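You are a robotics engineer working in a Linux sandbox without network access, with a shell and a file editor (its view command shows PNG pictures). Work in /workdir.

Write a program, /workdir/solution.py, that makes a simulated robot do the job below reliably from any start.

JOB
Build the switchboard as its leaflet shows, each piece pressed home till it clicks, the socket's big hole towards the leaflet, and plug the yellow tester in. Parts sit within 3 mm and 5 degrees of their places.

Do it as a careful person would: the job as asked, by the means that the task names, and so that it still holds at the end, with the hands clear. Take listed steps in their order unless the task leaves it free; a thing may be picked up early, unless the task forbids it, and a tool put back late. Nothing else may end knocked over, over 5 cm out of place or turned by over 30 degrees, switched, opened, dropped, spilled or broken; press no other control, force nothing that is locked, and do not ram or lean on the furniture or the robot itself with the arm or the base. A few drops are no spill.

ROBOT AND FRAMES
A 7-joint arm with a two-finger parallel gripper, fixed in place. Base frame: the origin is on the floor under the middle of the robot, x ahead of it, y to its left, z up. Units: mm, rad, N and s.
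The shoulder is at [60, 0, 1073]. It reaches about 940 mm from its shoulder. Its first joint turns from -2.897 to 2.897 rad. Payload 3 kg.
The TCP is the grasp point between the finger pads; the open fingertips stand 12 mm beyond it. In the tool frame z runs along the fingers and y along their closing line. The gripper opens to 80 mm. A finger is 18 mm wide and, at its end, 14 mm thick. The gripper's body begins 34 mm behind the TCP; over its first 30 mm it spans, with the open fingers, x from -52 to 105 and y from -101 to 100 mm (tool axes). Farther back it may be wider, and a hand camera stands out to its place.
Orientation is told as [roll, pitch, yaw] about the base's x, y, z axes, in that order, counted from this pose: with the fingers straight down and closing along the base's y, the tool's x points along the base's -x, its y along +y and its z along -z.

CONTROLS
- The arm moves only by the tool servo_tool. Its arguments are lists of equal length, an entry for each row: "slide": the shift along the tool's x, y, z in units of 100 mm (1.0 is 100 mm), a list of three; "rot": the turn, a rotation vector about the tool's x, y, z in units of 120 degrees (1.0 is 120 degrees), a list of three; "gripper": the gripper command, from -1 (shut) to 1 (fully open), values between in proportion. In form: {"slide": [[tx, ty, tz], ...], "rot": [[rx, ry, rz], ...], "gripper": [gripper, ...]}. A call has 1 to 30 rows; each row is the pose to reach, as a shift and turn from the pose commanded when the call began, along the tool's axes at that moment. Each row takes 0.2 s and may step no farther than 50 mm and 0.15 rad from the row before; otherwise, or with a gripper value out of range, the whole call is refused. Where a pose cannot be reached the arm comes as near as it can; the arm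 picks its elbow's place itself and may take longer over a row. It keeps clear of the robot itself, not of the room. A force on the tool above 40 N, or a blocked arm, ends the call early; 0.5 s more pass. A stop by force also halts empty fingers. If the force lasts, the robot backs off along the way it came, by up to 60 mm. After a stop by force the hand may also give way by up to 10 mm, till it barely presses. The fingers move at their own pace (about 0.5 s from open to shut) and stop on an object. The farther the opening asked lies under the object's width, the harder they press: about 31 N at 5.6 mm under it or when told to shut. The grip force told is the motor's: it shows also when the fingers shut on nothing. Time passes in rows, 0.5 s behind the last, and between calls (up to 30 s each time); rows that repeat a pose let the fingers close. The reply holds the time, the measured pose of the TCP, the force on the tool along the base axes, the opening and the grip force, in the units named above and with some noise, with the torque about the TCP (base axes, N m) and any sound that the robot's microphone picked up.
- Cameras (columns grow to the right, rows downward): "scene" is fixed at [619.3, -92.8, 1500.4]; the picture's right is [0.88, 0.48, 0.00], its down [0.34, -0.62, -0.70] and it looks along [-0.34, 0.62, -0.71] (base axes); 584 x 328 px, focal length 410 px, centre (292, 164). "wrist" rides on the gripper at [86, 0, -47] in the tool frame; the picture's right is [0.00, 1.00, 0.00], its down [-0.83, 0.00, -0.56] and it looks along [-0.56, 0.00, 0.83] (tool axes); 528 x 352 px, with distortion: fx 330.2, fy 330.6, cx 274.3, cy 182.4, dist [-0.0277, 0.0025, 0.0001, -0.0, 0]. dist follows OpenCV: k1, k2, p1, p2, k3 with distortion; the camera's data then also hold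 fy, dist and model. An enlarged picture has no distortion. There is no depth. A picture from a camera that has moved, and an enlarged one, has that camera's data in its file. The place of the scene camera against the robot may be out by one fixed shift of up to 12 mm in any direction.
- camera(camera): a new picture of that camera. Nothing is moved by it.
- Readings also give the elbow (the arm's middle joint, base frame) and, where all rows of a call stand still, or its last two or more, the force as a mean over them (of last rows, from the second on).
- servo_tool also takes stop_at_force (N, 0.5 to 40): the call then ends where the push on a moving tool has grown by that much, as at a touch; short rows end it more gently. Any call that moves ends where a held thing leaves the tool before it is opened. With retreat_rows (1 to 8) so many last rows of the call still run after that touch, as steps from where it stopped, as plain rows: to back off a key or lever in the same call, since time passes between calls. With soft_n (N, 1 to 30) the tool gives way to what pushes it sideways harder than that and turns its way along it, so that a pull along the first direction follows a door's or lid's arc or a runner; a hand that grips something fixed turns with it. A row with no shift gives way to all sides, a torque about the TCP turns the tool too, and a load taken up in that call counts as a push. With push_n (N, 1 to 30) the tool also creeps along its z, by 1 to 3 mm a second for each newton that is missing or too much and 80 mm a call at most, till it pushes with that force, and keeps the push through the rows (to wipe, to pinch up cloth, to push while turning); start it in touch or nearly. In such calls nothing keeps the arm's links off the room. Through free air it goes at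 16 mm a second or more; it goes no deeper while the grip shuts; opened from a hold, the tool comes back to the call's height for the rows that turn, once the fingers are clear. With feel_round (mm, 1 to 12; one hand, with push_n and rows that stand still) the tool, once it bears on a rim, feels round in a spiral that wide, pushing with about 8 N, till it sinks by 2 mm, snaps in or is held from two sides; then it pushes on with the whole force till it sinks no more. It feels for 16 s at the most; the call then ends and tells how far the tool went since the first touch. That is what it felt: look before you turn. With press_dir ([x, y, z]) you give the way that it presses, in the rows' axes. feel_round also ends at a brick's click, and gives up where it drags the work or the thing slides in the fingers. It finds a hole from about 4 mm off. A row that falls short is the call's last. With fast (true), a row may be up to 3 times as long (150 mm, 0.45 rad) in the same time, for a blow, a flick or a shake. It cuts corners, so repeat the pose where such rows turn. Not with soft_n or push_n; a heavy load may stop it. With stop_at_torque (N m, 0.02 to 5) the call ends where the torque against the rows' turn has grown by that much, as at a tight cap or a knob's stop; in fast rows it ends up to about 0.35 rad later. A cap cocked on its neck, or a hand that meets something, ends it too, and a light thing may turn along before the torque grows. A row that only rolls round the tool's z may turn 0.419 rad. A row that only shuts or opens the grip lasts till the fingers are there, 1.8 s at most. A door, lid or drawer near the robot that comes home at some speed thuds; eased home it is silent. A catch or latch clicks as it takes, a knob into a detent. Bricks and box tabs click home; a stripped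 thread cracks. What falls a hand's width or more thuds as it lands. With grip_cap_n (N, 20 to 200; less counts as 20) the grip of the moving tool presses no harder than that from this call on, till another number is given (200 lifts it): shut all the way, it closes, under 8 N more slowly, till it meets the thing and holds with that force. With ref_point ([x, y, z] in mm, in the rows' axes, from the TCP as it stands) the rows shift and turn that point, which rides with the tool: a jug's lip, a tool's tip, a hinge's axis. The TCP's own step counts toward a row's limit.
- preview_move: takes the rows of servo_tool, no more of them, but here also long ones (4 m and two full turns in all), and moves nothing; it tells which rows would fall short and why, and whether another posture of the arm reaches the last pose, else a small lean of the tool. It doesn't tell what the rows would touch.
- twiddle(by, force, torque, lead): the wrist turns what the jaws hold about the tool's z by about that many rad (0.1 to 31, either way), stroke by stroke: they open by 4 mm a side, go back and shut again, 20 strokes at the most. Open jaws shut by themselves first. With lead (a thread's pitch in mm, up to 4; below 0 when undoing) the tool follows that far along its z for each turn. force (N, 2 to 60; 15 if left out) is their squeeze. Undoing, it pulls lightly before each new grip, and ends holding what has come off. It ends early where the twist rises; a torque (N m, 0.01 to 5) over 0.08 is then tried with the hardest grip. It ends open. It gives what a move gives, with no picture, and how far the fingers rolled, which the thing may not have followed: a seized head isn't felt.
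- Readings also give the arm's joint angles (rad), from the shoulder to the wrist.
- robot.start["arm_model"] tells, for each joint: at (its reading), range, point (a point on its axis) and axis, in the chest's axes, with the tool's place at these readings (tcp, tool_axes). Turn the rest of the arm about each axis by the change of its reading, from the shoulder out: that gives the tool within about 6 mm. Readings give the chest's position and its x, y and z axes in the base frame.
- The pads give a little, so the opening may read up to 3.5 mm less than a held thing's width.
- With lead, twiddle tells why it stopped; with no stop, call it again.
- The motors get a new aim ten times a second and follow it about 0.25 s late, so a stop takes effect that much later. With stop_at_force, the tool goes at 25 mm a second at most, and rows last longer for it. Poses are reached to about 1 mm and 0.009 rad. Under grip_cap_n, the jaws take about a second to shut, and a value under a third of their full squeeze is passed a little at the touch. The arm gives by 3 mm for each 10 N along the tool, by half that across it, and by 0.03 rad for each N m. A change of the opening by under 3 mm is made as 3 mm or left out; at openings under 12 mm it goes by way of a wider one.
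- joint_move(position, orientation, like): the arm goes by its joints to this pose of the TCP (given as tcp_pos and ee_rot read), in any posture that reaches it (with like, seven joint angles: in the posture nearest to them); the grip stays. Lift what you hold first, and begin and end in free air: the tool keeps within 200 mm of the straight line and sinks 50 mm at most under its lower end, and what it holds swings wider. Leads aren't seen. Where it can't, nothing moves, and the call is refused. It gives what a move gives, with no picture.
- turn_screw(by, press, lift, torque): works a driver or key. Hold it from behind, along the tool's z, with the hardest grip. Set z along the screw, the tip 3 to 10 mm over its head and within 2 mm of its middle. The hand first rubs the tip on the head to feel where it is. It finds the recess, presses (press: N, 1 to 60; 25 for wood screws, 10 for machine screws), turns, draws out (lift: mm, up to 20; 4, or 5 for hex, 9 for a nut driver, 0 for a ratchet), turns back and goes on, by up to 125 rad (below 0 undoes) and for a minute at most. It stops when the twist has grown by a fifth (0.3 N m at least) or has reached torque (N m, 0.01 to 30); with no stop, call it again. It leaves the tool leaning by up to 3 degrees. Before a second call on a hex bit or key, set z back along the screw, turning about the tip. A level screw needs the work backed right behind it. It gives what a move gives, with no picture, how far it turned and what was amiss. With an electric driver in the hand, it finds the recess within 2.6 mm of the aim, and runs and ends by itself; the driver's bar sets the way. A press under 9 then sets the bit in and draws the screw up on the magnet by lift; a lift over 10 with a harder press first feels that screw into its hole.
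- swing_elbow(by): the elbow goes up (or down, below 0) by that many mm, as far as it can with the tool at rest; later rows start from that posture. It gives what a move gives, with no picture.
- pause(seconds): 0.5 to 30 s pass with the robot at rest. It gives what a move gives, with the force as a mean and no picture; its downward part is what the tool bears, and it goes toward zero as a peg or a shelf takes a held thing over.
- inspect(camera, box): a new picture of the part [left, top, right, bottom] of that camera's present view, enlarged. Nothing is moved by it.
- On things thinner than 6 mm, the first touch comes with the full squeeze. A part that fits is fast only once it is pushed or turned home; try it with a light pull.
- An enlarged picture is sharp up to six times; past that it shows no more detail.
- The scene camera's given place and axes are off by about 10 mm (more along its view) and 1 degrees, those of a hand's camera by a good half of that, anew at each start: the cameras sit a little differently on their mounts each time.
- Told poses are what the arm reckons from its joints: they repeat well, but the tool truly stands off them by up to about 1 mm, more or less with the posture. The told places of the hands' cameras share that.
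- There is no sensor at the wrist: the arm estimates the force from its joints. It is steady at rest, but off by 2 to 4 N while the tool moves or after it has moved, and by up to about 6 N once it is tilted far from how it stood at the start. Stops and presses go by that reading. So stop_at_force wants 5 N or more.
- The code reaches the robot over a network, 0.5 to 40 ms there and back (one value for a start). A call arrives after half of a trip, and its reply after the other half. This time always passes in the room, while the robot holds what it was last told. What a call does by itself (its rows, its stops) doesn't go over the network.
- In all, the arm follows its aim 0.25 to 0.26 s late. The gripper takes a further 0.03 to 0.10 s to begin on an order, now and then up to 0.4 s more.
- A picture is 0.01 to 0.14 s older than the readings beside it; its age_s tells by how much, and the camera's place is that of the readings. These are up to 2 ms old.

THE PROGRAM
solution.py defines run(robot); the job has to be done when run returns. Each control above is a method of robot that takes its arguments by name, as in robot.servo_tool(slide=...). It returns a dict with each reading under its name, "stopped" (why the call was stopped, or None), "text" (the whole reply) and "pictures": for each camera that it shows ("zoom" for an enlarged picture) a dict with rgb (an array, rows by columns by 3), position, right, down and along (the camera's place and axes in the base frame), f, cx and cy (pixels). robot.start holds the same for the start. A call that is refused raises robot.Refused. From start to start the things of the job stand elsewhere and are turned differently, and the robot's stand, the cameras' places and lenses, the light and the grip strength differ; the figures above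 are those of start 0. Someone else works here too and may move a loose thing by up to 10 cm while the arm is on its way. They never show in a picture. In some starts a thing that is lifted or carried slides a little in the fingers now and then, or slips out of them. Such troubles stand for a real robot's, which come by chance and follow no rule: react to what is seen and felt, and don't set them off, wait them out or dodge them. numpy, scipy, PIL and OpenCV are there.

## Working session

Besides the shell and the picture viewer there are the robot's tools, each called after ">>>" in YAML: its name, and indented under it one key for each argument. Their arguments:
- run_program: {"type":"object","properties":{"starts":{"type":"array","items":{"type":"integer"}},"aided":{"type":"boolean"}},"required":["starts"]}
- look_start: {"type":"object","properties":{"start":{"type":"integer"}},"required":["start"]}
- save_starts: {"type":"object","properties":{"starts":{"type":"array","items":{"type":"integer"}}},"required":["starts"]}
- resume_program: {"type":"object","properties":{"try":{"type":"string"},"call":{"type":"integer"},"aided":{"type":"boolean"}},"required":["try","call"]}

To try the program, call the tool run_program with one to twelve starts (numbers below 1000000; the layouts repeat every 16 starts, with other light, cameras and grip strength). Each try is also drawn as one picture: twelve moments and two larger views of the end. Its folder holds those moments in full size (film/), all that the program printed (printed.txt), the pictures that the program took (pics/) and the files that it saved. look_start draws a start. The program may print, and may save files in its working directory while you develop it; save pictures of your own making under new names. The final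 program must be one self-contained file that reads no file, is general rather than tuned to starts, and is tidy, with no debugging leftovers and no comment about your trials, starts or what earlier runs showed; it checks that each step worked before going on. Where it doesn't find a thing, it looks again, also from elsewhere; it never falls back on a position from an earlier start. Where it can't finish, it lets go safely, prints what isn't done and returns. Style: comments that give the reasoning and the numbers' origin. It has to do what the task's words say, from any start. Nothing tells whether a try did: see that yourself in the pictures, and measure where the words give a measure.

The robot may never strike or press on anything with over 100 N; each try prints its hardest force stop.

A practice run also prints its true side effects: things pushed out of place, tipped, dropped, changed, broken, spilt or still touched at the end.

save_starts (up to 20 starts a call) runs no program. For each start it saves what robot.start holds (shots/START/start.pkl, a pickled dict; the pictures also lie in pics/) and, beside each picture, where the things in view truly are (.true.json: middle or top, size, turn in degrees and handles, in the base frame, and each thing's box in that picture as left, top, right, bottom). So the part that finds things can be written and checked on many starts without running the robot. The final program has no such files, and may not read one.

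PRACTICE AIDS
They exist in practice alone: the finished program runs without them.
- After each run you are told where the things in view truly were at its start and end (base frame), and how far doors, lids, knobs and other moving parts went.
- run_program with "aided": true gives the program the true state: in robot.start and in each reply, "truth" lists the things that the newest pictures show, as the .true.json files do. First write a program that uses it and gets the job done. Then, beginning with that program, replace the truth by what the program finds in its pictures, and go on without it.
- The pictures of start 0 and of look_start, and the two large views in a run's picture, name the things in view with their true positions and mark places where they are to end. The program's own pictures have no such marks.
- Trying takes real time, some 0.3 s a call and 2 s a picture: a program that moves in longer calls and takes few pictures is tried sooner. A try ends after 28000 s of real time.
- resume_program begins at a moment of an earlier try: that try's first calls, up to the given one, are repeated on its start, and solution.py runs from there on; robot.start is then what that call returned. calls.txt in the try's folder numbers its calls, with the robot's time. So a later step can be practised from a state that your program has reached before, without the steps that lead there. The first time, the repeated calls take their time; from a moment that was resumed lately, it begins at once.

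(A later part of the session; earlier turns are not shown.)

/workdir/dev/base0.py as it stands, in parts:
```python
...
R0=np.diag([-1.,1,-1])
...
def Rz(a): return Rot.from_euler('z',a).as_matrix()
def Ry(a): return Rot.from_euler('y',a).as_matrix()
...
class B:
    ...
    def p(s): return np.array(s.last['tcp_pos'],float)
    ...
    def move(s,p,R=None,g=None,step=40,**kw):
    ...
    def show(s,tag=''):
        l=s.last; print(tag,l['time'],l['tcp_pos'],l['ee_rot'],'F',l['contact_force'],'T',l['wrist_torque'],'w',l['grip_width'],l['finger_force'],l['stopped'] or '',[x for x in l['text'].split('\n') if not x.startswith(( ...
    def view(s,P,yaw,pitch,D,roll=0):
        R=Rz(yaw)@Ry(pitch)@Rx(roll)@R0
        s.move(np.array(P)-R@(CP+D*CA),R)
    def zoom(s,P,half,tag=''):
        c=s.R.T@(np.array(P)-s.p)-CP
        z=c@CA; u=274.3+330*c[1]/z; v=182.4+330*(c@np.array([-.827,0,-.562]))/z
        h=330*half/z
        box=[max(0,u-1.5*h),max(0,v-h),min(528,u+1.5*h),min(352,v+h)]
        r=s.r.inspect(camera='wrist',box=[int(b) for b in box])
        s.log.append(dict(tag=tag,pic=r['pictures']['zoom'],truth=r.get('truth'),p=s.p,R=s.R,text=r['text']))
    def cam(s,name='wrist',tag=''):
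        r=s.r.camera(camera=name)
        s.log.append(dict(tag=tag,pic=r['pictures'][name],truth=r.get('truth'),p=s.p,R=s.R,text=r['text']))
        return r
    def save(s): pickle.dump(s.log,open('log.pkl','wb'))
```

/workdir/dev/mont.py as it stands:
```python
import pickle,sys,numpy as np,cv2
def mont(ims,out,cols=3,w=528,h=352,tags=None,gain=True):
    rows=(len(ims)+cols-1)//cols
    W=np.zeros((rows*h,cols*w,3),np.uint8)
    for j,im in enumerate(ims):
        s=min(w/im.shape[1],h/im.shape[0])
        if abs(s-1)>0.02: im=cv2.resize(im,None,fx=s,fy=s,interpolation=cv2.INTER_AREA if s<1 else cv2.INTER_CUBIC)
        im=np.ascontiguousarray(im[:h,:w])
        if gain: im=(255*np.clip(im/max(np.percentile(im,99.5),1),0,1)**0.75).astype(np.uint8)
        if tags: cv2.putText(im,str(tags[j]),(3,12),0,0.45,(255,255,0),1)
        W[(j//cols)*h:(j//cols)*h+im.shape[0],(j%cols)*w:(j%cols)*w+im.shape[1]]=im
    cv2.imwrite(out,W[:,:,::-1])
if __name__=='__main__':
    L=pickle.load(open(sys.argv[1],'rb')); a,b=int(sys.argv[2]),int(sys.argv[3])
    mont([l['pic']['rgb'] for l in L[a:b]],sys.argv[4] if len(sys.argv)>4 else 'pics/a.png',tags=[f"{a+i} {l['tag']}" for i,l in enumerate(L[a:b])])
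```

View /workdir/pics/a.png

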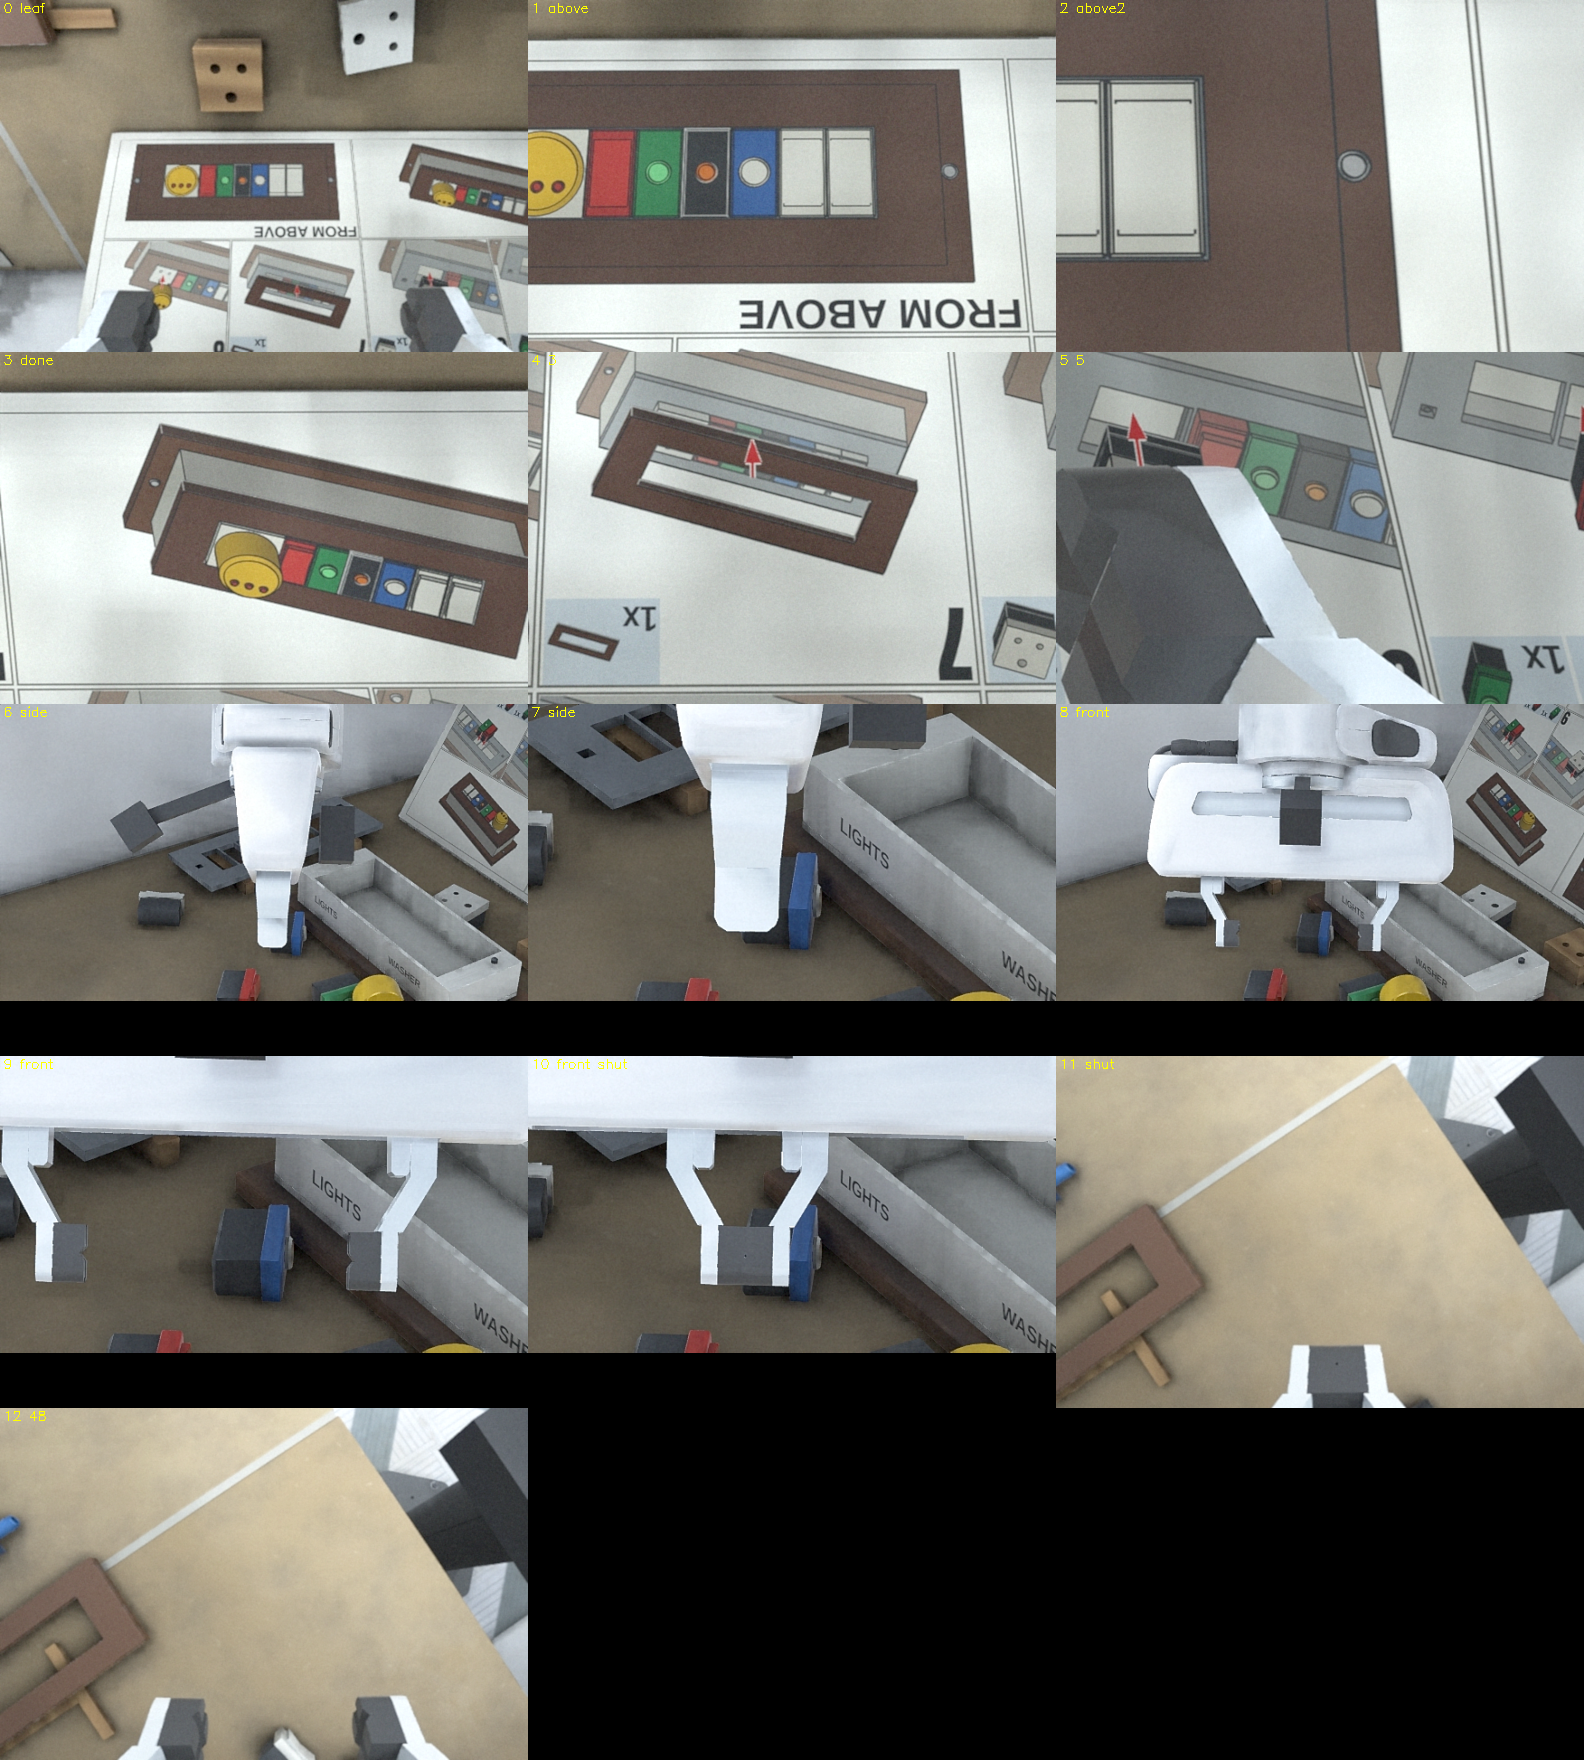

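```bash
cd /workdir; cat dev/base0.py > solution.py; cat >> solution.py <<'E'
def run(robot):
    b=B(robot)
    P=np.array([480,-150,0.])
    b.move([480,-150,900],Rz(np.pi/2)@R0,g=0.15)
    for a in [0,20,40,50,58,65,72,-15,-25,-33,-40,-48]:
        R=Rz(np.pi/2)@Ry(np.radians(a))@R0
        b.move(P+[0,0,830],R)
        b.move(P+[0,0,790],R)
        r=b.move(P+[0,0,715],R,step=4,stop_at_force=8)
        n=b.R.T@np.array([0,0,-1.])
        print(a,'h',round(b.p[2]-720,1),'n',n.round(3),r['contact_force'],r['wrist_torque'],r['joint angles'],r['elbow'])
        b.move(P+[0,0,830],R)
    print(r['text'])
E
```

```text
(no output)
```

>>> run_program:
  starts: [10]

```text
start 10: the program ran to its end; ended at 81 s after 49 calls; force stops 0; side effects: none; picture: runs/006_start10/film.png
truly, at the start (base frame, mm): module grid middle [734.0, 371.0, 737.0], turned 1.0 degrees; light switch middle [542.0, 172.0, 731.0], turned -26.0 degrees; light switch middle [555.0, 274.0, 731.0], turned -62.0 degrees; bell button middle [895.0, 177.0, 731.0], turned -89.0 degrees; circuit breaker middle [524.0, 65.0, 731.0], turned 52.0 degrees; pilot lamp module middle [681.0, 105.0, 731.0], turned 13.0 degrees; power switch middle [613.0, 180.0, 731.0], turned 156.0 degrees; three-pin module middle [898.0, 74.0, 735.0], turned -84.0 degrees; cover plate middle [658.0, -68.0, 729.0], turned -89.0 degrees; socket tester middle [895.0, 3.0, 747.0], turned -99.0 degrees; plate rest middle [770.0, -75.0, 723.0], turned -90.0 degrees; valve body middle [711.0, -270.0, 740.0], turned -90.0 degrees; plunger middle [655.0, -390.0, 739.0], turned -90.0 degrees; diaphragm middle [815.0, -235.0, 728.0], turned -90.0 degrees; diaphragm middle [815.0, -295.0, 728.0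], turned -90.0 degrees
truly, at the end (base frame, mm): module grid middle [734.0, 371.0, 737.0], turned 1.0 degrees; light switch middle [542.0, 172.0, 731.0], turned -26.0 degrees; light switch middle [555.0, 274.0, 731.0], turned -62.0 degrees; bell button middle [895.0, 177.0, 731.0], turned -89.0 degrees; circuit breaker middle [524.0, 65.0, 731.0], turned 52.0 degrees; pilot lamp module middle [681.0, 105.0, 731.0], turned 13.0 degrees; power switch middle [613.0, 180.0, 731.0], turned 156.0 degrees; three-pin module middle [898.0, 74.0, 735.0], turned -84.0 degrees; cover plate middle [658.0, -68.0, 729.0], turned -89.0 degrees; socket tester middle [895.0, 3.0, 747.0], turned -99.0 degrees; valve body middle [711.0, -270.0, 740.0], turned -90.0 degrees; plate rest middle [770.0, -75.0, 723.0], turned -90.0 degrees; diaphragm middle [815.0, -235.0, 728.0], turned -90.0 degrees; diaphragm middle [815.0, -295.0, 728.0], turned -90.0 degrees; plunger guide middle [885.0, -235.0, 746.0], turned -90.0 degrees; plunger guide middle [885.0, -310.0, 746.0], turned -90.0 degrees
2.4, 0.8, 0.8] [0.06, -0.3, 0.36] [1.255, 1.319, -0.958, 2.452, 0.024, 0.337, -1.091] [223.0, 281.0, 1106.0]
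STOP stopped in row 11: the force on the tool changed by as much as was asked; the commanded pose now lies on the row's line, as far along as the tool got
72 h 35.6 n [-0.951 -0.004  0.308] [-3.5, 0.3, 1.1] [0.15, -0.36, 0.53] [1.33, 1.414, -0.967, 2.428, 0.003, 0.429, -1.03] [201.9, 293.9, 1075.9]
STOP stopped in row 16: the force on the tool changed by as much as was asked; the commanded pose now lies on the row's line, as far along as the tool got
-15 h 14.2 n [ 0.262 -0.002  0.965] [-1.3, -0.9, 0.3] [0.18, -0.19, 0.07] [-0.063, 0.534, -0.253, 2.374, 0.892, 0.497, -2.7] [287.9, -34.8, 1304.1]
STOP stopped in row 16: the force on the tool changed by as much as was asked; the commanded pose now lies on the row's line, as far along as the tool got
-25 h 15.0 n [0.421 0.    0.907] [-1.3, -0.9, 0.7] [0.23, -0.15, -0.01] [-0.126, 0.559, -0.271, 2.311, 0.941, 0.698, -2.793] [290.1, -51.1, 1298.9]
STOP stopped in row 16: the force on the tool changed by as much as was asked; the commanded pose now lies on the row's line, as far along as the tool got
-33 h 15.3 n [ 0.545 -0.002  0.839] [-1.5, 0.0, 1.6] [0.1, -0.07, 0.1] [-0.182, 0.593, -0.276, 2.253, 0.955, 0.864, -2.84] [294.0, -66.1, 1291.1]
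STOP stopped in row 14: the force on the tool changed by as much as was asked; the commanded pose now lies on the row's line, as far along as the tool got
-40 h 24.0 n [0.643 0.    0.766] [-1.5, -1.3, -0.7] [0.27, -0.19, -0.11] [-0.23, 0.609, -0.281, 2.208, 0.955, 1.011, -2.861] [294.1, -77.9, 1287.0]
STOP stopped in row 10: the force on the tool changed by as much as was asked; the commanded pose now lies on the row's line, as far along as the tool got
-48 h 38.6 n [0.745 0.    0.667] [-1.7, -1.0, -1.1] [0.28, -0.11, -0.2] [-0.283, 0.63, -0.288, 2.154, 0.944, 1.187, -2.875] [294.0, -92.0, 1282.2]
time: 80.1
tcp_pos: [479.6, -150.8, 758.6]
ee_rot: [0.0, -0.841, 1.567]
contact_force: [-1.7, -1.0, -1.1]
wrist_torque: [0.28, -0.11, -0.2]
grip_width: 46.1
finger_force: 0.0
joint angles: [-0.283, 0.63, -0.288, 2.154, 0.944, 1.187, -2.875]
elbow: [294.0, -92.0, 1282.2]
joints allow a turn about the tool's z of: [5.061, -0.873]
chest position: [0.1, 0.1, 1073.0]
chest axes: [[1.0, 0.0, 0.0], [0.0, 1.0, 0.0], [0.0, 0.0, 1.0]]
stopped in row 10: the force on the tool changed by as much as was asked; the commanded pose now lies on the row's line, as far along as the tool got
```

```bash
cd /workdir; grep -v STOP runs/006_start10/printed.txt | head -12; cat > dev/kin0.py <<'E'
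import pickle,numpy as np
s=pickle.load(open('shots/1/start.pkl','rb')); m=s['arm_model']
from scipy.spatial.transform import Rotation as Rot
P=np.array(m['point']);A=np.array(m['axis']);q0=np.array(m['at'])
def fk(q):
    R=np.eye(3);t=np.zeros(3);pts=[];ax=[]
    for i in range(7):
        pts.append(R@P[i]+t); ax.append(R@A[i])
        Ri=Rot.from_rotvec(A[i]/np.linalg.norm(A[i])*(q[i]-q0[i])).as_matrix()
        t=t+R@(P[i]-Ri@P[i]);R=R@Ri
    return np.array(pts),np.array(ax),R@np.array(m['tcp'])+t,R@np.array(m['tool_axes']).T
np.set_printoptions(precision=3,suppress=True)
print(*fk(np.zeros(7)),sep='\n'); print(m['range'])
E
python3 dev/kin0.py
```

```text
0 h 12.3 n [-0.002  0.     1.   ] [-2.9, -1.5, 0.9] [0.04, -0.32, 0.05] [0.098, 0.552, -0.297, 2.45, 0.766, 0.22, -2.482] [294.1, -1.1, 1301.1]
20 h 14.6 n [-0.344 -0.002  0.939] [-1.0, 1.0, 2.4] [-0.01, -0.25, 0.29] [0.468, 0.658, -0.602, 2.538, 0.145, 0.028, -1.744] [302.0, 69.9, 1281.1]
40 h 15.3 n [-0.639  0.     0.769] [-1.9, 0.1, 3.0] [0.13, -0.19, 0.24] [0.916, 0.956, -0.866, 2.525, 0.063, 0.075, -1.386] [286.0, 190.9, 1211.1]
50 h 14.8 n [-0.766 -0.003  0.643] [-3.4, -0.5, 3.1] [0.24, -0.29, 0.41] [1.075, 1.126, -0.916, 2.496, 0.056, 0.168, -1.241] [264.0, 239.1, 1164.0]
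58 h 20.3 n [-0.848  0.001  0.53 ] [-2.0, -0.7, -0.2] [0.06, -0.26, 0.22] [1.18, 1.241, -0.942, 2.475, 0.04, 0.246, -1.15] [242.2, 265.1, 1130.0]
65 h 27.5 n [-0.902 -0.002  0.432] [-2.4, 0.8, 0.8] [0.06, -0.3, 0.36] [1.255, 1.319, -0.958, 2.452, 0.024, 0.337, -1.091] [223.0, 281.0, 1106.0]
72 h 35.6 n [-0.951 -0.004  0.308] [-3.5, 0.3, 1.1] [0.15, -0.36, 0.53] [1.33, 1.414, -0.967, 2.428, 0.003, 0.429, -1.03] [201.9, 293.9, 1075.9]
-15 h 14.2 n [ 0.262 -0.002  0.965] [-1.3, -0.9, 0.3] [0.18, -0.19, 0.07] [-0.063, 0.534, -0.253, 2.374, 0.892, 0.497, -2.7] [287.9, -34.8, 1304.1]
-25 h 15.0 n [0.421 0.    0.907] [-1.3, -0.9, 0.7] [0.23, -0.15, -0.01] [-0.126, 0.559, -0.271, 2.311, 0.941, 0.698, -2.793] [290.1, -51.1, 1298.9]
-33 h 15.3 n [ 0.545 -0.002  0.839] [-1.5, 0.0, 1.6] [0.1, -0.07, 0.1] [-0.182, 0.593, -0.276, 2.253, 0.955, 0.864, -2.84] [294.0, -66.1, 1291.1]
-40 h 24.0 n [0.643 0.    0.766] [-1.5, -1.3, -0.7] [0.27, -0.19, -0.11] [-0.23, 0.609, -0.281, 2.208, 0.955, 1.011, -2.861] [294.1, -77.9, 1287.0]
-48 h 38.6 n [0.745 0.    0.667] [-1.7, -1.0, -1.1] [0.28, -0.11, -0.2] [-0.283, 0.63, -0.288, 2.154, 0.944, 1.187, -2.875] [294.0, -92.0, 1282.2]
[[ 60.      0.      0.   ]
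 [ 60.      0.      0.   ]
 [ 59.965  -0.009 316.001]
 [142.477   0.006 315.966]
 [ 59.971  -0.065 699.984]
 [ 59.971  -0.065 699.984]
 [-28.054  -0.005 806.98 ]]
[[ 0.  0.  1.]
 [ 0.  1.  0.]
 [ 0. -0.  1.]
 [ 0.  1.  0.]
 [ 0. -0.  1.]
 [ 0.  1.  0.]
 [ 0. -0.  1.]]
[-28.001   0.007 906.98 ]
[[ 1.  0.  0.]
 [-0.  1. -0.]
 [-0.  0.  1.]]
[[-2.86234, 2.86234], [-1.72788, 1.72788], [-2.86234, 2.86234], [0.10472, 3.03687], [-2.86234, 2.86234], [-0.57596, 3.12414], [-3.64774, 2.07694]]
```

View /workdir/runs/006_start10/film.png

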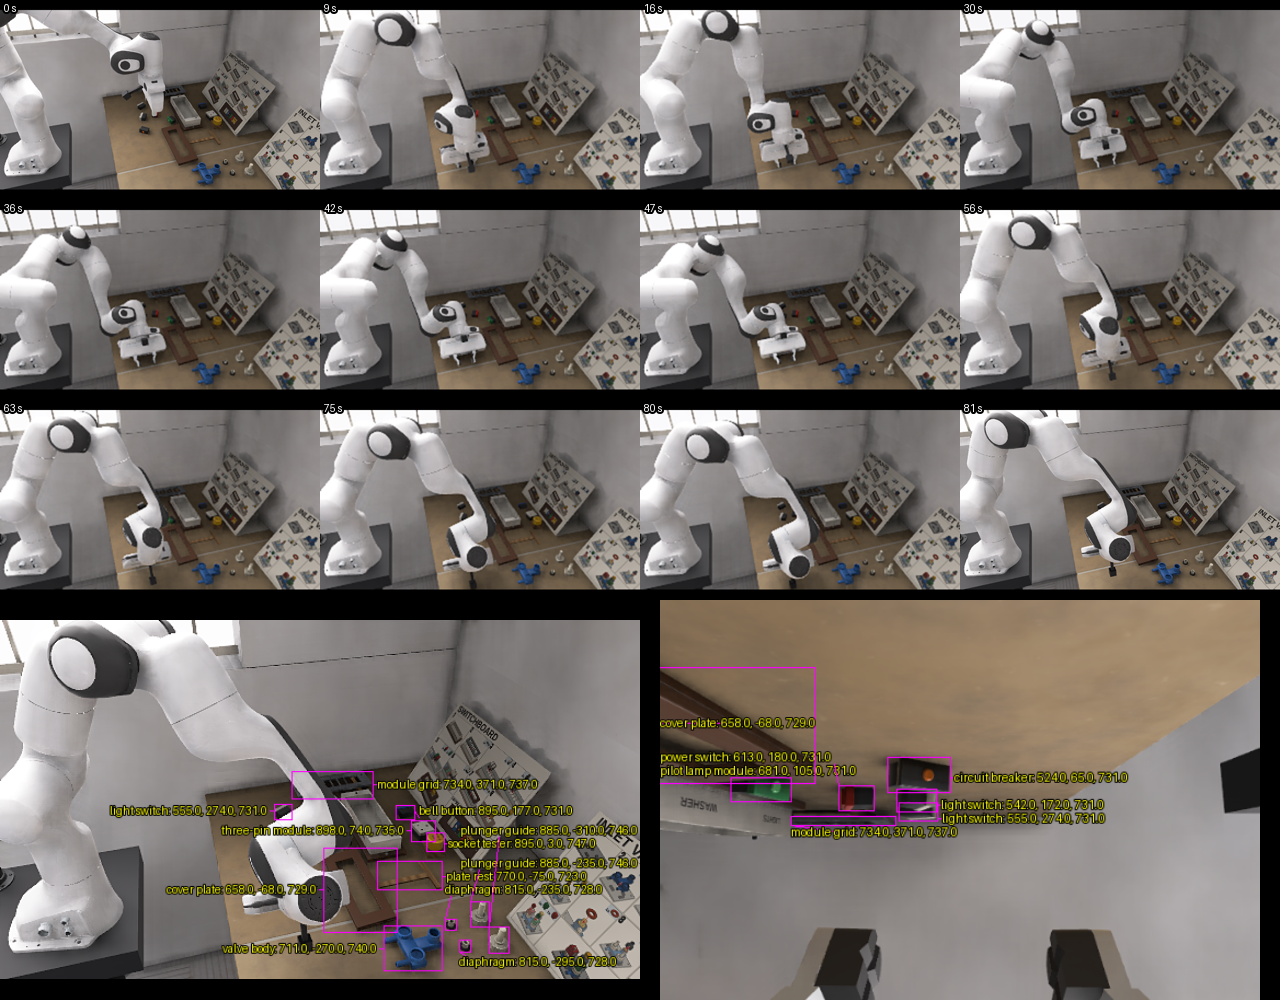

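```bash
cd /workdir; mkdir -p src; cat > src/a_geom.py <<'E'
import itertools
import cv2
import numpy as np
from scipy import ndimage
from scipy.spatial import ConvexHull
from scipy.spatial.transform import Rotation

# ======================================================================
# Poses: 4 x 4 matrices, lengths in mm
# ======================================================================
UP = np.array([0.0, 0.0, 1.0])
deg = np.radians


def pose(p=(0, 0, 0), R=None):
    T = np.eye(4)
    T[:3, 3] = p
    if R is not None:
        T[:3, :3] = R
    return T


def shift(x=0.0, y=0.0, z=0.0):
    return pose((x, y, z))


def turn(axis, angle):
    """A turn about the axis 'x', 'y' or 'z'."""
    i, j = {'x': (1, 2), 'y': (2, 0), 'z': (0, 1)}[axis]
    T = np.eye(4)
    T[i, i] = T[j, j] = np.cos(angle)
    T[j, i] = np.sin(angle)
    T[i, j] = -T[j, i]
    return T


def rotmat(rotvec):
    return cv2.Rodrigues(np.array(rotvec, float))[0]


def rotvec(R):
    return Rotation.from_matrix(R[:3, :3]).as_rotvec()


def inv(T):
    return pose(-T[:3, :3].T @ T[:3, 3], T[:3, :3].T)


def apply(T, points):
    return np.asarray(points, float) @ T[:3, :3].T + T[:3, 3]


def raised(T, dz):
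    return shift(z=dz) @ T


def unit(v):
    return v / (np.linalg.norm(v, axis=-1, keepdims=True) + 1e-12)


def angle_between(a, b):
    return float(np.arccos(np.clip(unit(a) @ unit(b), -1, 1)))


def apart(A, B):
    """Distance and angle between two poses."""
    cos = (np.trace(A[:3, :3].T @ B[:3, :3]) - 1) / 2
    return float(np.linalg.norm(A[:3, 3] - B[:3, 3])), float(np.arccos(np.clip(cos, -1, 1)))


def between(A, B, t):
    """The pose the fraction t of the straight way from A to B."""
    R = A[:3, :3] @ rotmat(t * rotvec(A[:3, :3].T @ B[:3, :3]))
    return pose(A[:3, 3] + t * (B[:3, 3] - A[:3, 3]), R)


def heading(v):
    return float(np.arctan2(v[1], v[0]))


def wrap(a):
    return (a + np.pi) % (2 * np.pi) - np.pi


# ======================================================================
# Shapes: unions of convex solids, used both for seeing and for planning
# ======================================================================
class Solid:
    """The convex hull of some corners, with one colour."""

    def __init__(self, corners, colour=None):
        self.corners = np.array(corners, float)
        self.colour = colour
        hull = ConvexHull(self.corners)
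        eq = hull.equations
        self.planes = eq[np.unique(eq.round(4) + 0.0, axis=0, return_index=True)[1]]
        self.edges = []         # (end, end, normal, normal)
        for i, neighbours in enumerate(hull.neighbors):
            for j in neighbours:
                if j > i and eq[i, :3] @ eq[j, :3] < 0.9995:
                    a, b = np.intersect1d(hull.simplices[i], hull.simplices[j])
                    self.edges.append((self.corners[a], self.corners[b], eq[i, :3], eq[j, :3]))

    def distance(self, points):
        """A lower bound of the distance to the solid; below 0 inside it."""
        return (points @ self.planes[:, :3].T + self.planes[:, 3]).max(-1)

    def blocks(self, points, eye):
        """Whether the solid stands between each point and the eye."""
        d = points @ self.planes[:, :3].T + self.planes[:, 3] + 0.05
        rate = self.planes[:, :3] @ eye + self.planes[:, 3] + 0.05 - d
        t = -d / np.where(np.abs(rate) < 1e-9, 1e-9, rate)
        enter = np.where(rate < 0, t, 0).max(1)
        leave = np.where(rate >= 0, t, 1).min(1)
        return np.maximum(enter, 0) < np.minimum(leave, 1)


def rect(hx, hy, z, x=0.0, y=0.0):
    return [(x - hx, y - hy, z), (x + hx, y - hy, z), (x + hx, y + hy, z), (x - hx, y + hy, z)]


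def ring(r, z, x=0.0, y=0.0, n=16):
    return [(x + r * np.cos(a), y + r * np.sin(a), z) for a in np.arange(n) * 2 * np.pi / n]


def brick(x0, x1, y0, y1, z0, z1, colour=None):
    return Solid(list(itertools.product((x0, x1), (y0, y1), (z0, z1))), colour)


def lathe(profile, colour, x=0.0, y=0.0, n=16):
    """A round solid about z from (radius, height) pairs."""
    return Solid([p for r, z in profile for p in ring(r, z, x, y, n)], colour)


def frame(hx, hy, wx, wy, z0, z1, colour):
    """A rectangular frame: outer half sizes hx, hy, window half sizes wx, wy."""
    return [brick(-hx, hx, -hy, -wy, z0, z1, colour), brick(-hx, hx, wy, hy, z0, z1, colour),
            brick(-hx, -wx, -wy, wy, z0, z1, colour), brick(wx, hx, -wy, wy, z0, z1, colour)]


class Shape:
    """Solids, and marks (outlines of holes on faces that look up, with their colour)."""

    def __init__(self, solids, marks=(), step=3.0):
        self.solids = solids
        self.marks = [(np.array(outline, float), colour) for outline, colour in marks]
        self.corners = np.vstack([s.corners for s in solids])
        self.low, self.high = self.corners.min(0), self.corners.max(0)
        self.middle = (self.low + self.high) / 2
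        self.radius = float(np.linalg.norm(self.corners - self.middle, axis=1).max())
        edges = [e for s in solids for e in s.edges]
        for outline, _ in self.marks:
            edges += [(a, b, UP, UP) for a, b in zip(outline, np.roll(outline, 1, 0))]
        rows = []
        for a, b, n1, n2 in edges:
            length = np.linalg.norm(b - a)
            n = max(1, int(round(length / step)))
            rows += [np.r_[a + (b - a) * (k + 0.5) / n, (b - a) / length, n1, n2, length / n]
                     for k in range(n)]
        rows = np.array(rows)
        p, n1, n2 = rows[:, 0:3], rows[:, 6:9], rows[:, 9:12]
        # Where two solids meet flush, the seam is no edge.
        buried1 = self.distance(p + 0.1 * n1 - 0.05 * n2) < 0
        buried2 = self.distance(p + 0.1 * n2 - 0.05 * n1) < 0
        hollow = self.distance(p + 0.1 * (n1 + n2)) < 0
        rows = rows[np.where(buried1 | buried2, hollow & (buried1 ^ buried2), True)]
        self.points, self.tangents, self.n1, self.n2 = (rows[:, k:k + 3] for k in (0, 3, 6, 9))
        self.lengths = rows[:, 12]
        # Facets of a round face (under 35 degrees apart) only show as its outline.
        cos = (self.n1 * self.n2).sum(1)
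        self.sharp = (cos < np.cos(deg(35))) | (cos > 0.9999)

    def distance(self, points):
        return np.min([s.distance(points) for s in self.solids], axis=0)

    def blocks(self, points, eye):
        return np.any([s.blocks(points, eye) for s in self.solids], axis=0)
E
cat > dev/tri.py <<'E'
import pickle,numpy as np
L=pickle.load(open('runs/004_start1/log.pkl','rb'))
def ray(i,u,v):
    c=L[i]['pic']; u-=528*(i%15%3); v-=352*((i%15)//3)
    s=min(528/c['rgb'].shape[1],352/c['rgb'].shape[0])
    if abs(s-1)>0.02:u/=s;v/=s
    d=c['along']+c['right']*(u-c['cx'])/c['f']+c['down']*(v-c['cy'])/c['f']
    return c['position'],d/np.linalg.norm(d)
def tri(*o):
    A=np.zeros((3,3));b=np.zeros(3)
    for x in o:
        p,d=ray(*x);M=np.eye(3)-np.outer(d,d);A+=M;b+=M@p
    return np.linalg.solve(A,b).round(1)
def at(x,z):
    p,d=ray(*x);return (p+d*(z-p[2])/d[2]).round(1)
print('corners',tri((1,912,52),(4,941,480)),tri((1,909,307),(4,877,641)),tri((2,1160,56),(5,1124,485)),tri((2,1167,311),(5,1201,645)))
print('pegs',tri((1,874,181),(4,872,573)),tri((2,1199,245),(5,1215,612)))
print('inner',tri((1,843,64),(4,869,488)),tri((1,839,294),(4,822,633)),tri((2,1230,68),(5,1196,493)))
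print('base',tri((1,913,32),(4,960,378)),tri((2,1165,35),(5,1108,390)))
print('foot',at((4,908,415),730),at((5,1161,419),730), 'floor',tri((1,811,279),(4,806,578)))
print('grid',[at(x,740) for x in [(7,1013,794),(7,935,1040),(8,1189,720),(8,1121,968),(7,907,829),(7,868,953),(7,779,792),(7,770,789),(7,710,770),(7,702,768),(8,1258,809),(8,1224,932),(7,946,834),(7,968,840),(7,962,862),(8,1185,843),(8,1207,849),(8,1201,871)]])
print('cover',[at(x,736) for x in [(13,1036,1510),(13,920,1546),(13,869,1680),(14,1254,1493),(14,1212,1635),(14,1107,1668)]])
print('leaf',[at(x,720) for x in [(3,110,604),(3,437,601)]])
for l in L[:3]:
  for t in l['truth']:
    if t['name'] in('pin block','switchboard leaflet','plate rest'): print(t)
E
python3 dev/tri.py
```

```text
corners [630.9 211.2 770.4] [711.5 212.  770.9] [632.5 -17.2 770.3] [712.7 -16.7 771.2]
pegs [671.4 199.4 772.3] [691.6  -5.1 772.4]
inner [634.7 189.7 769.8] [707.5 189.8 770. ] [636.2   4.4 769.9]
base [619.5 228.  729. ] [621.4 -32.6 732.7]
foot [633.8 213.3 730. ] [635.1 -21.  730. ] floor [707.9 189.5 739.9]
grid [array([786.6, 370.4, 740. ]), array([793.6, 290.2, 740. ]), array([557.2, 351.7, 740. ]), array([564. , 271.5, 740. ]), array([760.2, 348.4, 740. ]), array([763.6, 308. , 740. ]), array([719. , 344.6, 740. ]), array([716. , 344.5, 740. ]), array([696.5, 343.2, 740. ]), array([694. , 342.9, 740. ]), array([586.8, 333.8, 740. ]), array([590.4, 293.9, 740. ]), array([772.1, 351.4, 740. ]), array([779.1, 352.2, 740. ]), array([780. , 345.1, 740. ]), array([569.2, 315.6, 740. ]), array([576.3, 316.3, 740. ]), array([576.9, 309.2, 740. ])]
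cover [array([ 756.8, -122.5,  736. ]), array([ 727.8, -145.6,  736. ]), array([ 728.7, -189.8,  736. ]), array([ 548.9, -152.3,  736. ]), array([ 552. , -197.5,  736. ]), array([ 525.4, -218.7,  736. ])]
leaf [array([ 847.9, -104.9,  720. ]), array([842.6, 311.4, 720. ])]
{'name': 'pin block', 'centre': [785.0, 5.0, 731.0], 'size': [48.0, 48.0, 23.0], 'yaw': -90.0, 'tilt': 0, 'foot_top_z': [720.0, 743.0]}
{'name': 'switchboard leaflet', 'centre': [935.0, 104.0, 853.0], 'size': [420.0, 193.0, 265.0], 'yaw': -90.0, 'tilt': 0, 'foot_top_z': [720.0, 985.0]}
{'name': 'plate rest', 'centre': [673.0, 321.0, 727.0], 'size': [100.0, 162.0, 14.0], 'yaw': -86.0, 'tilt': 0, 'foot_top_z': [720.0, 734.0]}
{'name': 'plate rest', 'centre': [670.0, -125.0, 723.0], 'size': [100.0, 162.0, 6.0], 'yaw': -90.0, 'tilt': 0, 'foot_top_z': [720.0, 726.0]}
{'name': 'pin block', 'centre': [785.0, 5.0, 731.0], 'size': [48.0, 48.0, 23.0], 'yaw': -90.0, 'tilt': 0, 'foot_top_z': [720.0, 743.0]}
{'name': 'switchboard leaflet', 'centre': [935.0, 104.0, 853.0], 'size': [420.0, 193.0, 265.0], 'yaw': -90.0, 'tilt': 0, 'foot_top_z': [720.0, 985.0]}
{'name': 'plate rest', 'centre': [673.0, 321.0, 727.0], 'size': [100.0, 162.0, 14.0], 'yaw': -86.0, 'tilt': 0, 'foot_top_z': [720.0, 734.0]}
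{'name': 'plate rest', 'centre': [670.0, -125.0, 723.0], 'size': [100.0, 162.0, 6.0], 'yaw': -90.0, 'tilt': 0, 'foot_top_z': [720.0, 726.0]}
{'name': 'pin block', 'centre': [785.0, 5.0, 731.0], 'size': [48.0, 48.0, 23.0], 'yaw': -90.0, 'tilt': 0, 'foot_top_z': [720.0, 743.0]}
{'name': 'switchboard leaflet', 'centre': [935.0, 104.0, 853.0], 'size': [420.0, 193.0, 265.0], 'yaw': -90.0, 'tilt': 0, 'foot_top_z': [720.0, 985.0]}
{'name': 'plate rest', 'centre': [673.0, 321.0, 727.0], 'size': [100.0, 162.0, 14.0], 'yaw': -86.0, 'tilt': 0, 'foot_top_z': [720.0, 734.0]}
{'name': 'plate rest', 'centre': [670.0, -125.0, 723.0], 'size': [100.0, 162.0, 6.0], 'yaw': -90.0, 'tilt': 0, 'foot_top_z': [720.0, 726.0]}
```

```bash
cd /workdir; cat dev/base0.py > solution.py; cat >> solution.py <<'E'
def run(robot):
    b=B(robot)
    T={}
    for t in robot.start['truth']: T.setdefault(t['name'],[]).append(np.array(t['centre']))
    box=np.array([720,205,765])
    for yaw,pitch,D in [(0,0.55,260),(0,0.0,260),(0,0.2,400),(-1.5,0.3,260),(-1.5,0.0,200),(1.5,0.3,260),(1.5,0.0,200),(0.7,0.5,200),(-0.7,0.5,200),(-2.8,0.2,260),(0,0.3,300)]:
        b.view(box,yaw,pitch,D); b.move(b.p); b.show(); b.zoom(box,105,'box')
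    b.cam(tag='full'); b.zoom(box,1000,'fullz')
    g=T['module grid'][0]
    for yaw,pitch,D in [(1.5,0.5,260),(0.5,0.1,260),(1.5,0,220)]:
        b.view(g,yaw,pitch,D); b.show(); b.zoom(g,100,'grid')
    g=T['cover plate'][0]
    for yaw,pitch,D in [(-1.5,0.5,260),(0,0.1,260),(-1.5,-0.2,220),(1.2,-0.2,220)]:
        b.view(g,yaw,pitch,D); b.show(); b.zoom(g,100,'cover')
    for g,n in [(T['light switch'][1],'ls'),(T['bell button'][0],'bell'),(T['socket tester'][0],'tester'),(T['three-pin module'][0],'socket'),(T['power switch'][0],'power'),(T['circuit breaker'][0],'cb')]:
        for yaw,pitch,D in ([(0,0.1,230),(1.3,0.0,200),(-1.2,0.0,200)] if g[0]>700 else [(0,0.55,200),(1.5,-0.2,200),(-1.5,-0.2,200)]):
            b.view(g,yaw,pitch,D); b.show(n); b.zoom(g,36,n)
    b.save()
E
```

```text
(no output)
```

>>> run_program:
  starts: [6]
  aided: true

```text
start 6: the program ran to its end; ended at 117 s after 85 calls; force stops 1, the hardest at 40 N; side effects: none; picture: runs/007_start6/film.png
truly, at the start (base frame, mm): module grid middle [737.0, 363.0, 737.0], turned 9.0 degrees; light switch middle [612.0, 42.0, 731.0], turned -43.0 degrees; light switch middle [840.0, 251.0, 737.0], turned -75.0 degrees; bell button middle [843.0, 207.0, 737.0], turned -87.0 degrees; circuit breaker middle [485.0, 227.0, 731.0], turned -97.0 degrees; pilot lamp module middle [606.0, 153.0, 731.0], turned -24.0 degrees; power switch middle [490.0, 120.0, 731.0], turned 135.0 degrees; three-pin module middle [555.0, 245.0, 735.0], turned 0.0 degrees; cover plate middle [659.0, -91.0, 731.0], turned -18.0 degrees; socket tester middle [801.0, 137.0, 747.0], turned -82.0 degrees
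truly, at the end (base frame, mm): module grid middle [737.0, 363.0, 737.0], turned 9.0 degrees; light switch middle [612.0, 42.0, 731.0], turned -43.0 degrees; light switch middle [840.0, 251.0, 737.0], turned -75.0 degrees; bell button middle [843.0, 207.0, 737.0], turned -87.0 degrees; circuit breaker middle [485.0, 227.0, 731.0], turned -97.0 degrees; pilot lamp module middle [606.0, 153.0, 731.0], turned -24.0 degrees; power switch middle [490.0, 120.0, 731.0], turned 135.0 degrees; three-pin module middle [555.0, 245.0, 735.0], turned 0.0 degrees; cover plate middle [659.0, -91.0, 731.0], turned -18.0 degrees; socket tester middle [801.0, 137.0, 747.0], turned -82.0 degrees; plate rest middle [737.0, 363.0, 727.0], turned -81.0 degrees; pin block middle [801.0, 137.0, 731.0], turned -82.0 degrees
003, 0.098, 0.007] F [0.2, 1.0, 0.9] T [-0.06, 0.16, -0.04] w 79.9 0.1  ["joints allow a turn about the tool's z of: [1.92, -4.189]", 'stops so far: 2, the hardest at 40 N']
tester 79.9 [794.4, 110.8, 865.8] [0.005, 0.009, 1.3] F [-0.5, 0.6, 1.7] T [-0.06, -0.07, -0.1] w 79.9 0.0  ["joints allow a turn about the tool's z of: [3.316, -2.793]", 'stops so far: 2, the hardest at 40 N']
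tester 84.0 [791.1, 162.3, 865.2] [0.005, 0.003, -1.206] F [-0.3, 0.1, -0.4] T [0.13, 0.0, -0.03] w 79.9 0.1  ["joints allow a turn about the tool's z of: [0.698, -5.411]", 'stops so far: 2, the hardest at 40 N']
socket 86.6 [594.3, 243.8, 849.7] [0.0, 0.546, 0.005] F [0.5, 0.0, 0.8] T [-0.05, 0.15, 0.05] w 79.9 0.1  ["joints allow a turn about the tool's z of: [1.92, -4.538]", 'stops so far: 2, the hardest at 40 N']
socket 89.6 [551.5, 195.9, 846.1] [0.002, -0.196, 1.499] F [1.3, 0.6, 1.1] T [-0.12, 0.16, -0.03] w 79.9 0.1  ["joints allow a turn about the tool's z of: [3.665, -3.142]", 'stops so far: 2, the hardest at 40 N']
socket 94.6 [552.4, 294.2, 845.7] [-0.003, -0.196, -1.508] F [1.4, -0.8, 0.1] T [0.0, 0.0, -0.23] w 79.9 0.1  ["joints allow a turn about the tool's z of: [0.524, -6.283]", 'stops so far: 2, the hardest at 40 N']
power 97.8 [530.4, 119.8, 846.3] [0.004, 0.548, 0.009] F [0.1, 0.1, 1.1] T [-0.03, 0.1, -0.1] w 79.9 0.0  ["joints allow a turn about the tool's z of: [2.094, -4.538]", 'stops so far: 2, the hardest at 40 N']
power 100.8 [485.8, 70.5, 842.4] [-0.002, -0.194, 1.501] F [0.3, -1.2, 0.1] T [0.28, 0.15, -0.11] w 79.9 0.1  ["joints allow a turn about the tool's z of: [4.014, -1.92]", 'stops so far: 2, the hardest at 40 N']
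power 105.7 [487.3, 170.0, 841.4] [0.0, -0.201, -1.501] F [0.3, 0.0, 1.4] T [0.04, -0.06, -0.1] w 79.9 0.0  ["joints allow a turn about the tool's z of: [0.873, -5.934]", 'stops so far: 2, the hardest at 40 N']
cb 108.7 [523.5, 227.2, 845.3] [0.004, 0.553, 0.005] F [-0.4, -0.8, 1.8] T [0.15, -0.01, -0.19] w 79.9 0.0  ["joints allow a turn about the tool's z of: [2.269, -4.014]", 'stops so far: 2, the hardest at 40 N']
cb 111.7 [482.1, 177.0, 842.4] [-0.005, -0.197, 1.499] F [0.1, -1.5, 0.1] T [0.33, -0.16, -0.15] w 79.9 0.2  ["joints allow a turn about the tool's z of: [3.84, -2.094]", 'stops so far: 2, the hardest at 40 N']
cb 116.7 [481.0, 277.0, 842.0] [-0.003, -0.197, -1.506] F [0.3, 0.6, -0.5] T [-0.06, -0.07, -0.24] w 79.9 0.1  ["joints allow a turn about the tool's z of: [0.524, -5.934]", 'stops so far: 2, the hardest at 40 N']
```

```bash
cd /workdir; grep -n -i -B1 -A1 "STOP \|reach" runs/007_start6/printed.txt | cut -c1-330; python3 - <<'E'
import sys,pickle; sys.path.insert(0,'dev')
from mont import mont
L=pickle.load(open('runs/007_start6/log.pkl','rb'))
mont([l['pic']['rgb'] for l in L[13:]],'pics/a.png',cols=5,w=352,h=235,tags=[f"{13+i} {l['tag']}" for i,l in enumerate(L[13:])])
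for l in L[11:13]: print({k:(v if k!='rgb' else v.shape) for k,v in l['pic'].items()})
E
```

```text
11- 35.8 [728.0, 209.9, 956.7] [-0.04, 0.236, -1.773] F [1.7, -0.6, 0.6] T [-0.01, 0.23, -0.05] w 79.9 0.1  ['mean force: [1.75, -0.53, 0.6]', "joints allow a turn about the tool's z of: [5.585, 0.0]"]
12:STOP stopped in row 16: the force on the tool passed its limit at 40 N (the readings are from after the stop); the commanded pose is now the measured one
13- 39.6 [734.9, 328.5, 928.0] [0.097, 0.405, 2.573] F [-1.0, 0.2, 1.7] T [0.25, -0.14, -0.17] w 79.9 0.1 stopped in row 16: the force on the tool passed its limit at 40 N (the readings are from after the stop); the commanded pose is now the measured one ["joints allow a turn about the tool's z of: [3.491, -2.094]", 'stops so fa
14:STOP stopped in row 4: the arm was blocked; the commanded pose is now the measured one
15- 40.9 [730.5, 328.5, 925.4] [0.051, 0.387, 2.257] F [1.3, 0.0, 0.9] T [0.21, 0.08, -0.22] w 79.9 0.1 stopped in row 4: the arm was blocked; the commanded pose is now the measured one ["joints allow a turn about the tool's z of: [3.142, -2.269]", 'the wrist leant on something, up to 29 N', 'stops so far: 2, the hardest at 40 N
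--
20- 58.5 [636.8, -149.2, 855.2] [-0.003, -0.204, 1.212] F [0.0, -0.4, 1.8] T [0.07, 0.05, -0.11] w 79.9 0.1  ["joints allow a turn about the tool's z of: [3.84, -2.793]", 'stops so far: 2, the hardest at 40 N']
21:ls 61.7 [809.1, 241.5, 882.3] [0.002, 0.094, 0.028] F [-0.5, 0.0, 1.0] T [0.03, -0.02, -0.17] w 79.9 0.1  ['out of reach, approached as far as the arm can: row 11 (row 11: the arm is stretched; short by 10.0 mm and 0.035 rad)', "joints allow a turn about the tool's z of: [1.745, -4.014]", 'stops so far: 2, the hardest at 40 N
22-ls 64.3 [833.2, 224.9, 855.5] [0.002, -0.002, 1.3] F [0.1, -0.3, 0.3] T [0.15, 0.07, -0.13] w 79.9 0.0  ["joints allow a turn about the tool's z of: [2.967, -2.793]", 'stops so far: 2, the hardest at 40 N']
23:ls 66.5 [829.6, 244.5, 855.1] [0.0, -0.003, 0.323] F [0.8, -0.3, 1.2] T [0.14, -0.04, -0.11] w 79.9 0.1  ['out of reach, approached as far as the arm can: row 8 (row 8: the arm is stretched; short by 4.0 mm and 0.14 rad)', "joints allow a turn about the tool's z of: [2.094, -3.665]", 'stops so far: 2, the hardest at 40 N']
24-bell 67.8 [814.3, 206.2, 884.2] [0.0, 0.098, 0.002] F [0.4, 1.1, 1.6] T [0.03, -0.03, -0.17] w 79.9 0.0  ["joints allow a turn about the tool's z of: [1.745, -4.014]", 'stops so far: 2, the hardest at 40 N']
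{'position': array([ 744. ,  279.7, 1023. ]), 'right': array([ 0.9806, -0.1925, -0.0387]), 'down': array([-0.1668, -0.9209,  0.352 ]), 'along': array([-0.1034, -0.3388, -0.9352]), 'f': 330.2, 'cx': 274.3, 'cy': 182.4, 'fy': 330.6, 'dist': array([-0.0277,  0.0025,  0.0001, -0.    ,  0.    ]), 'model': 'radial', 'age_s': 0.03, 'rgb': (352, 528, 3)}
{'position': array([ 744. ,  279.7, 1023. ]), 'right': array([ 0.9806, -0.1925, -0.0387]), 'down': array([-0.1668, -0.9209,  0.352 ]), 'along': array([-0.1034, -0.3388, -0.9352]), 'f': 321.9, 'cx': 274.5, 'cy': 183.6, 'age_s': 0.036, 'rgb': (354, 528, 3)}
```

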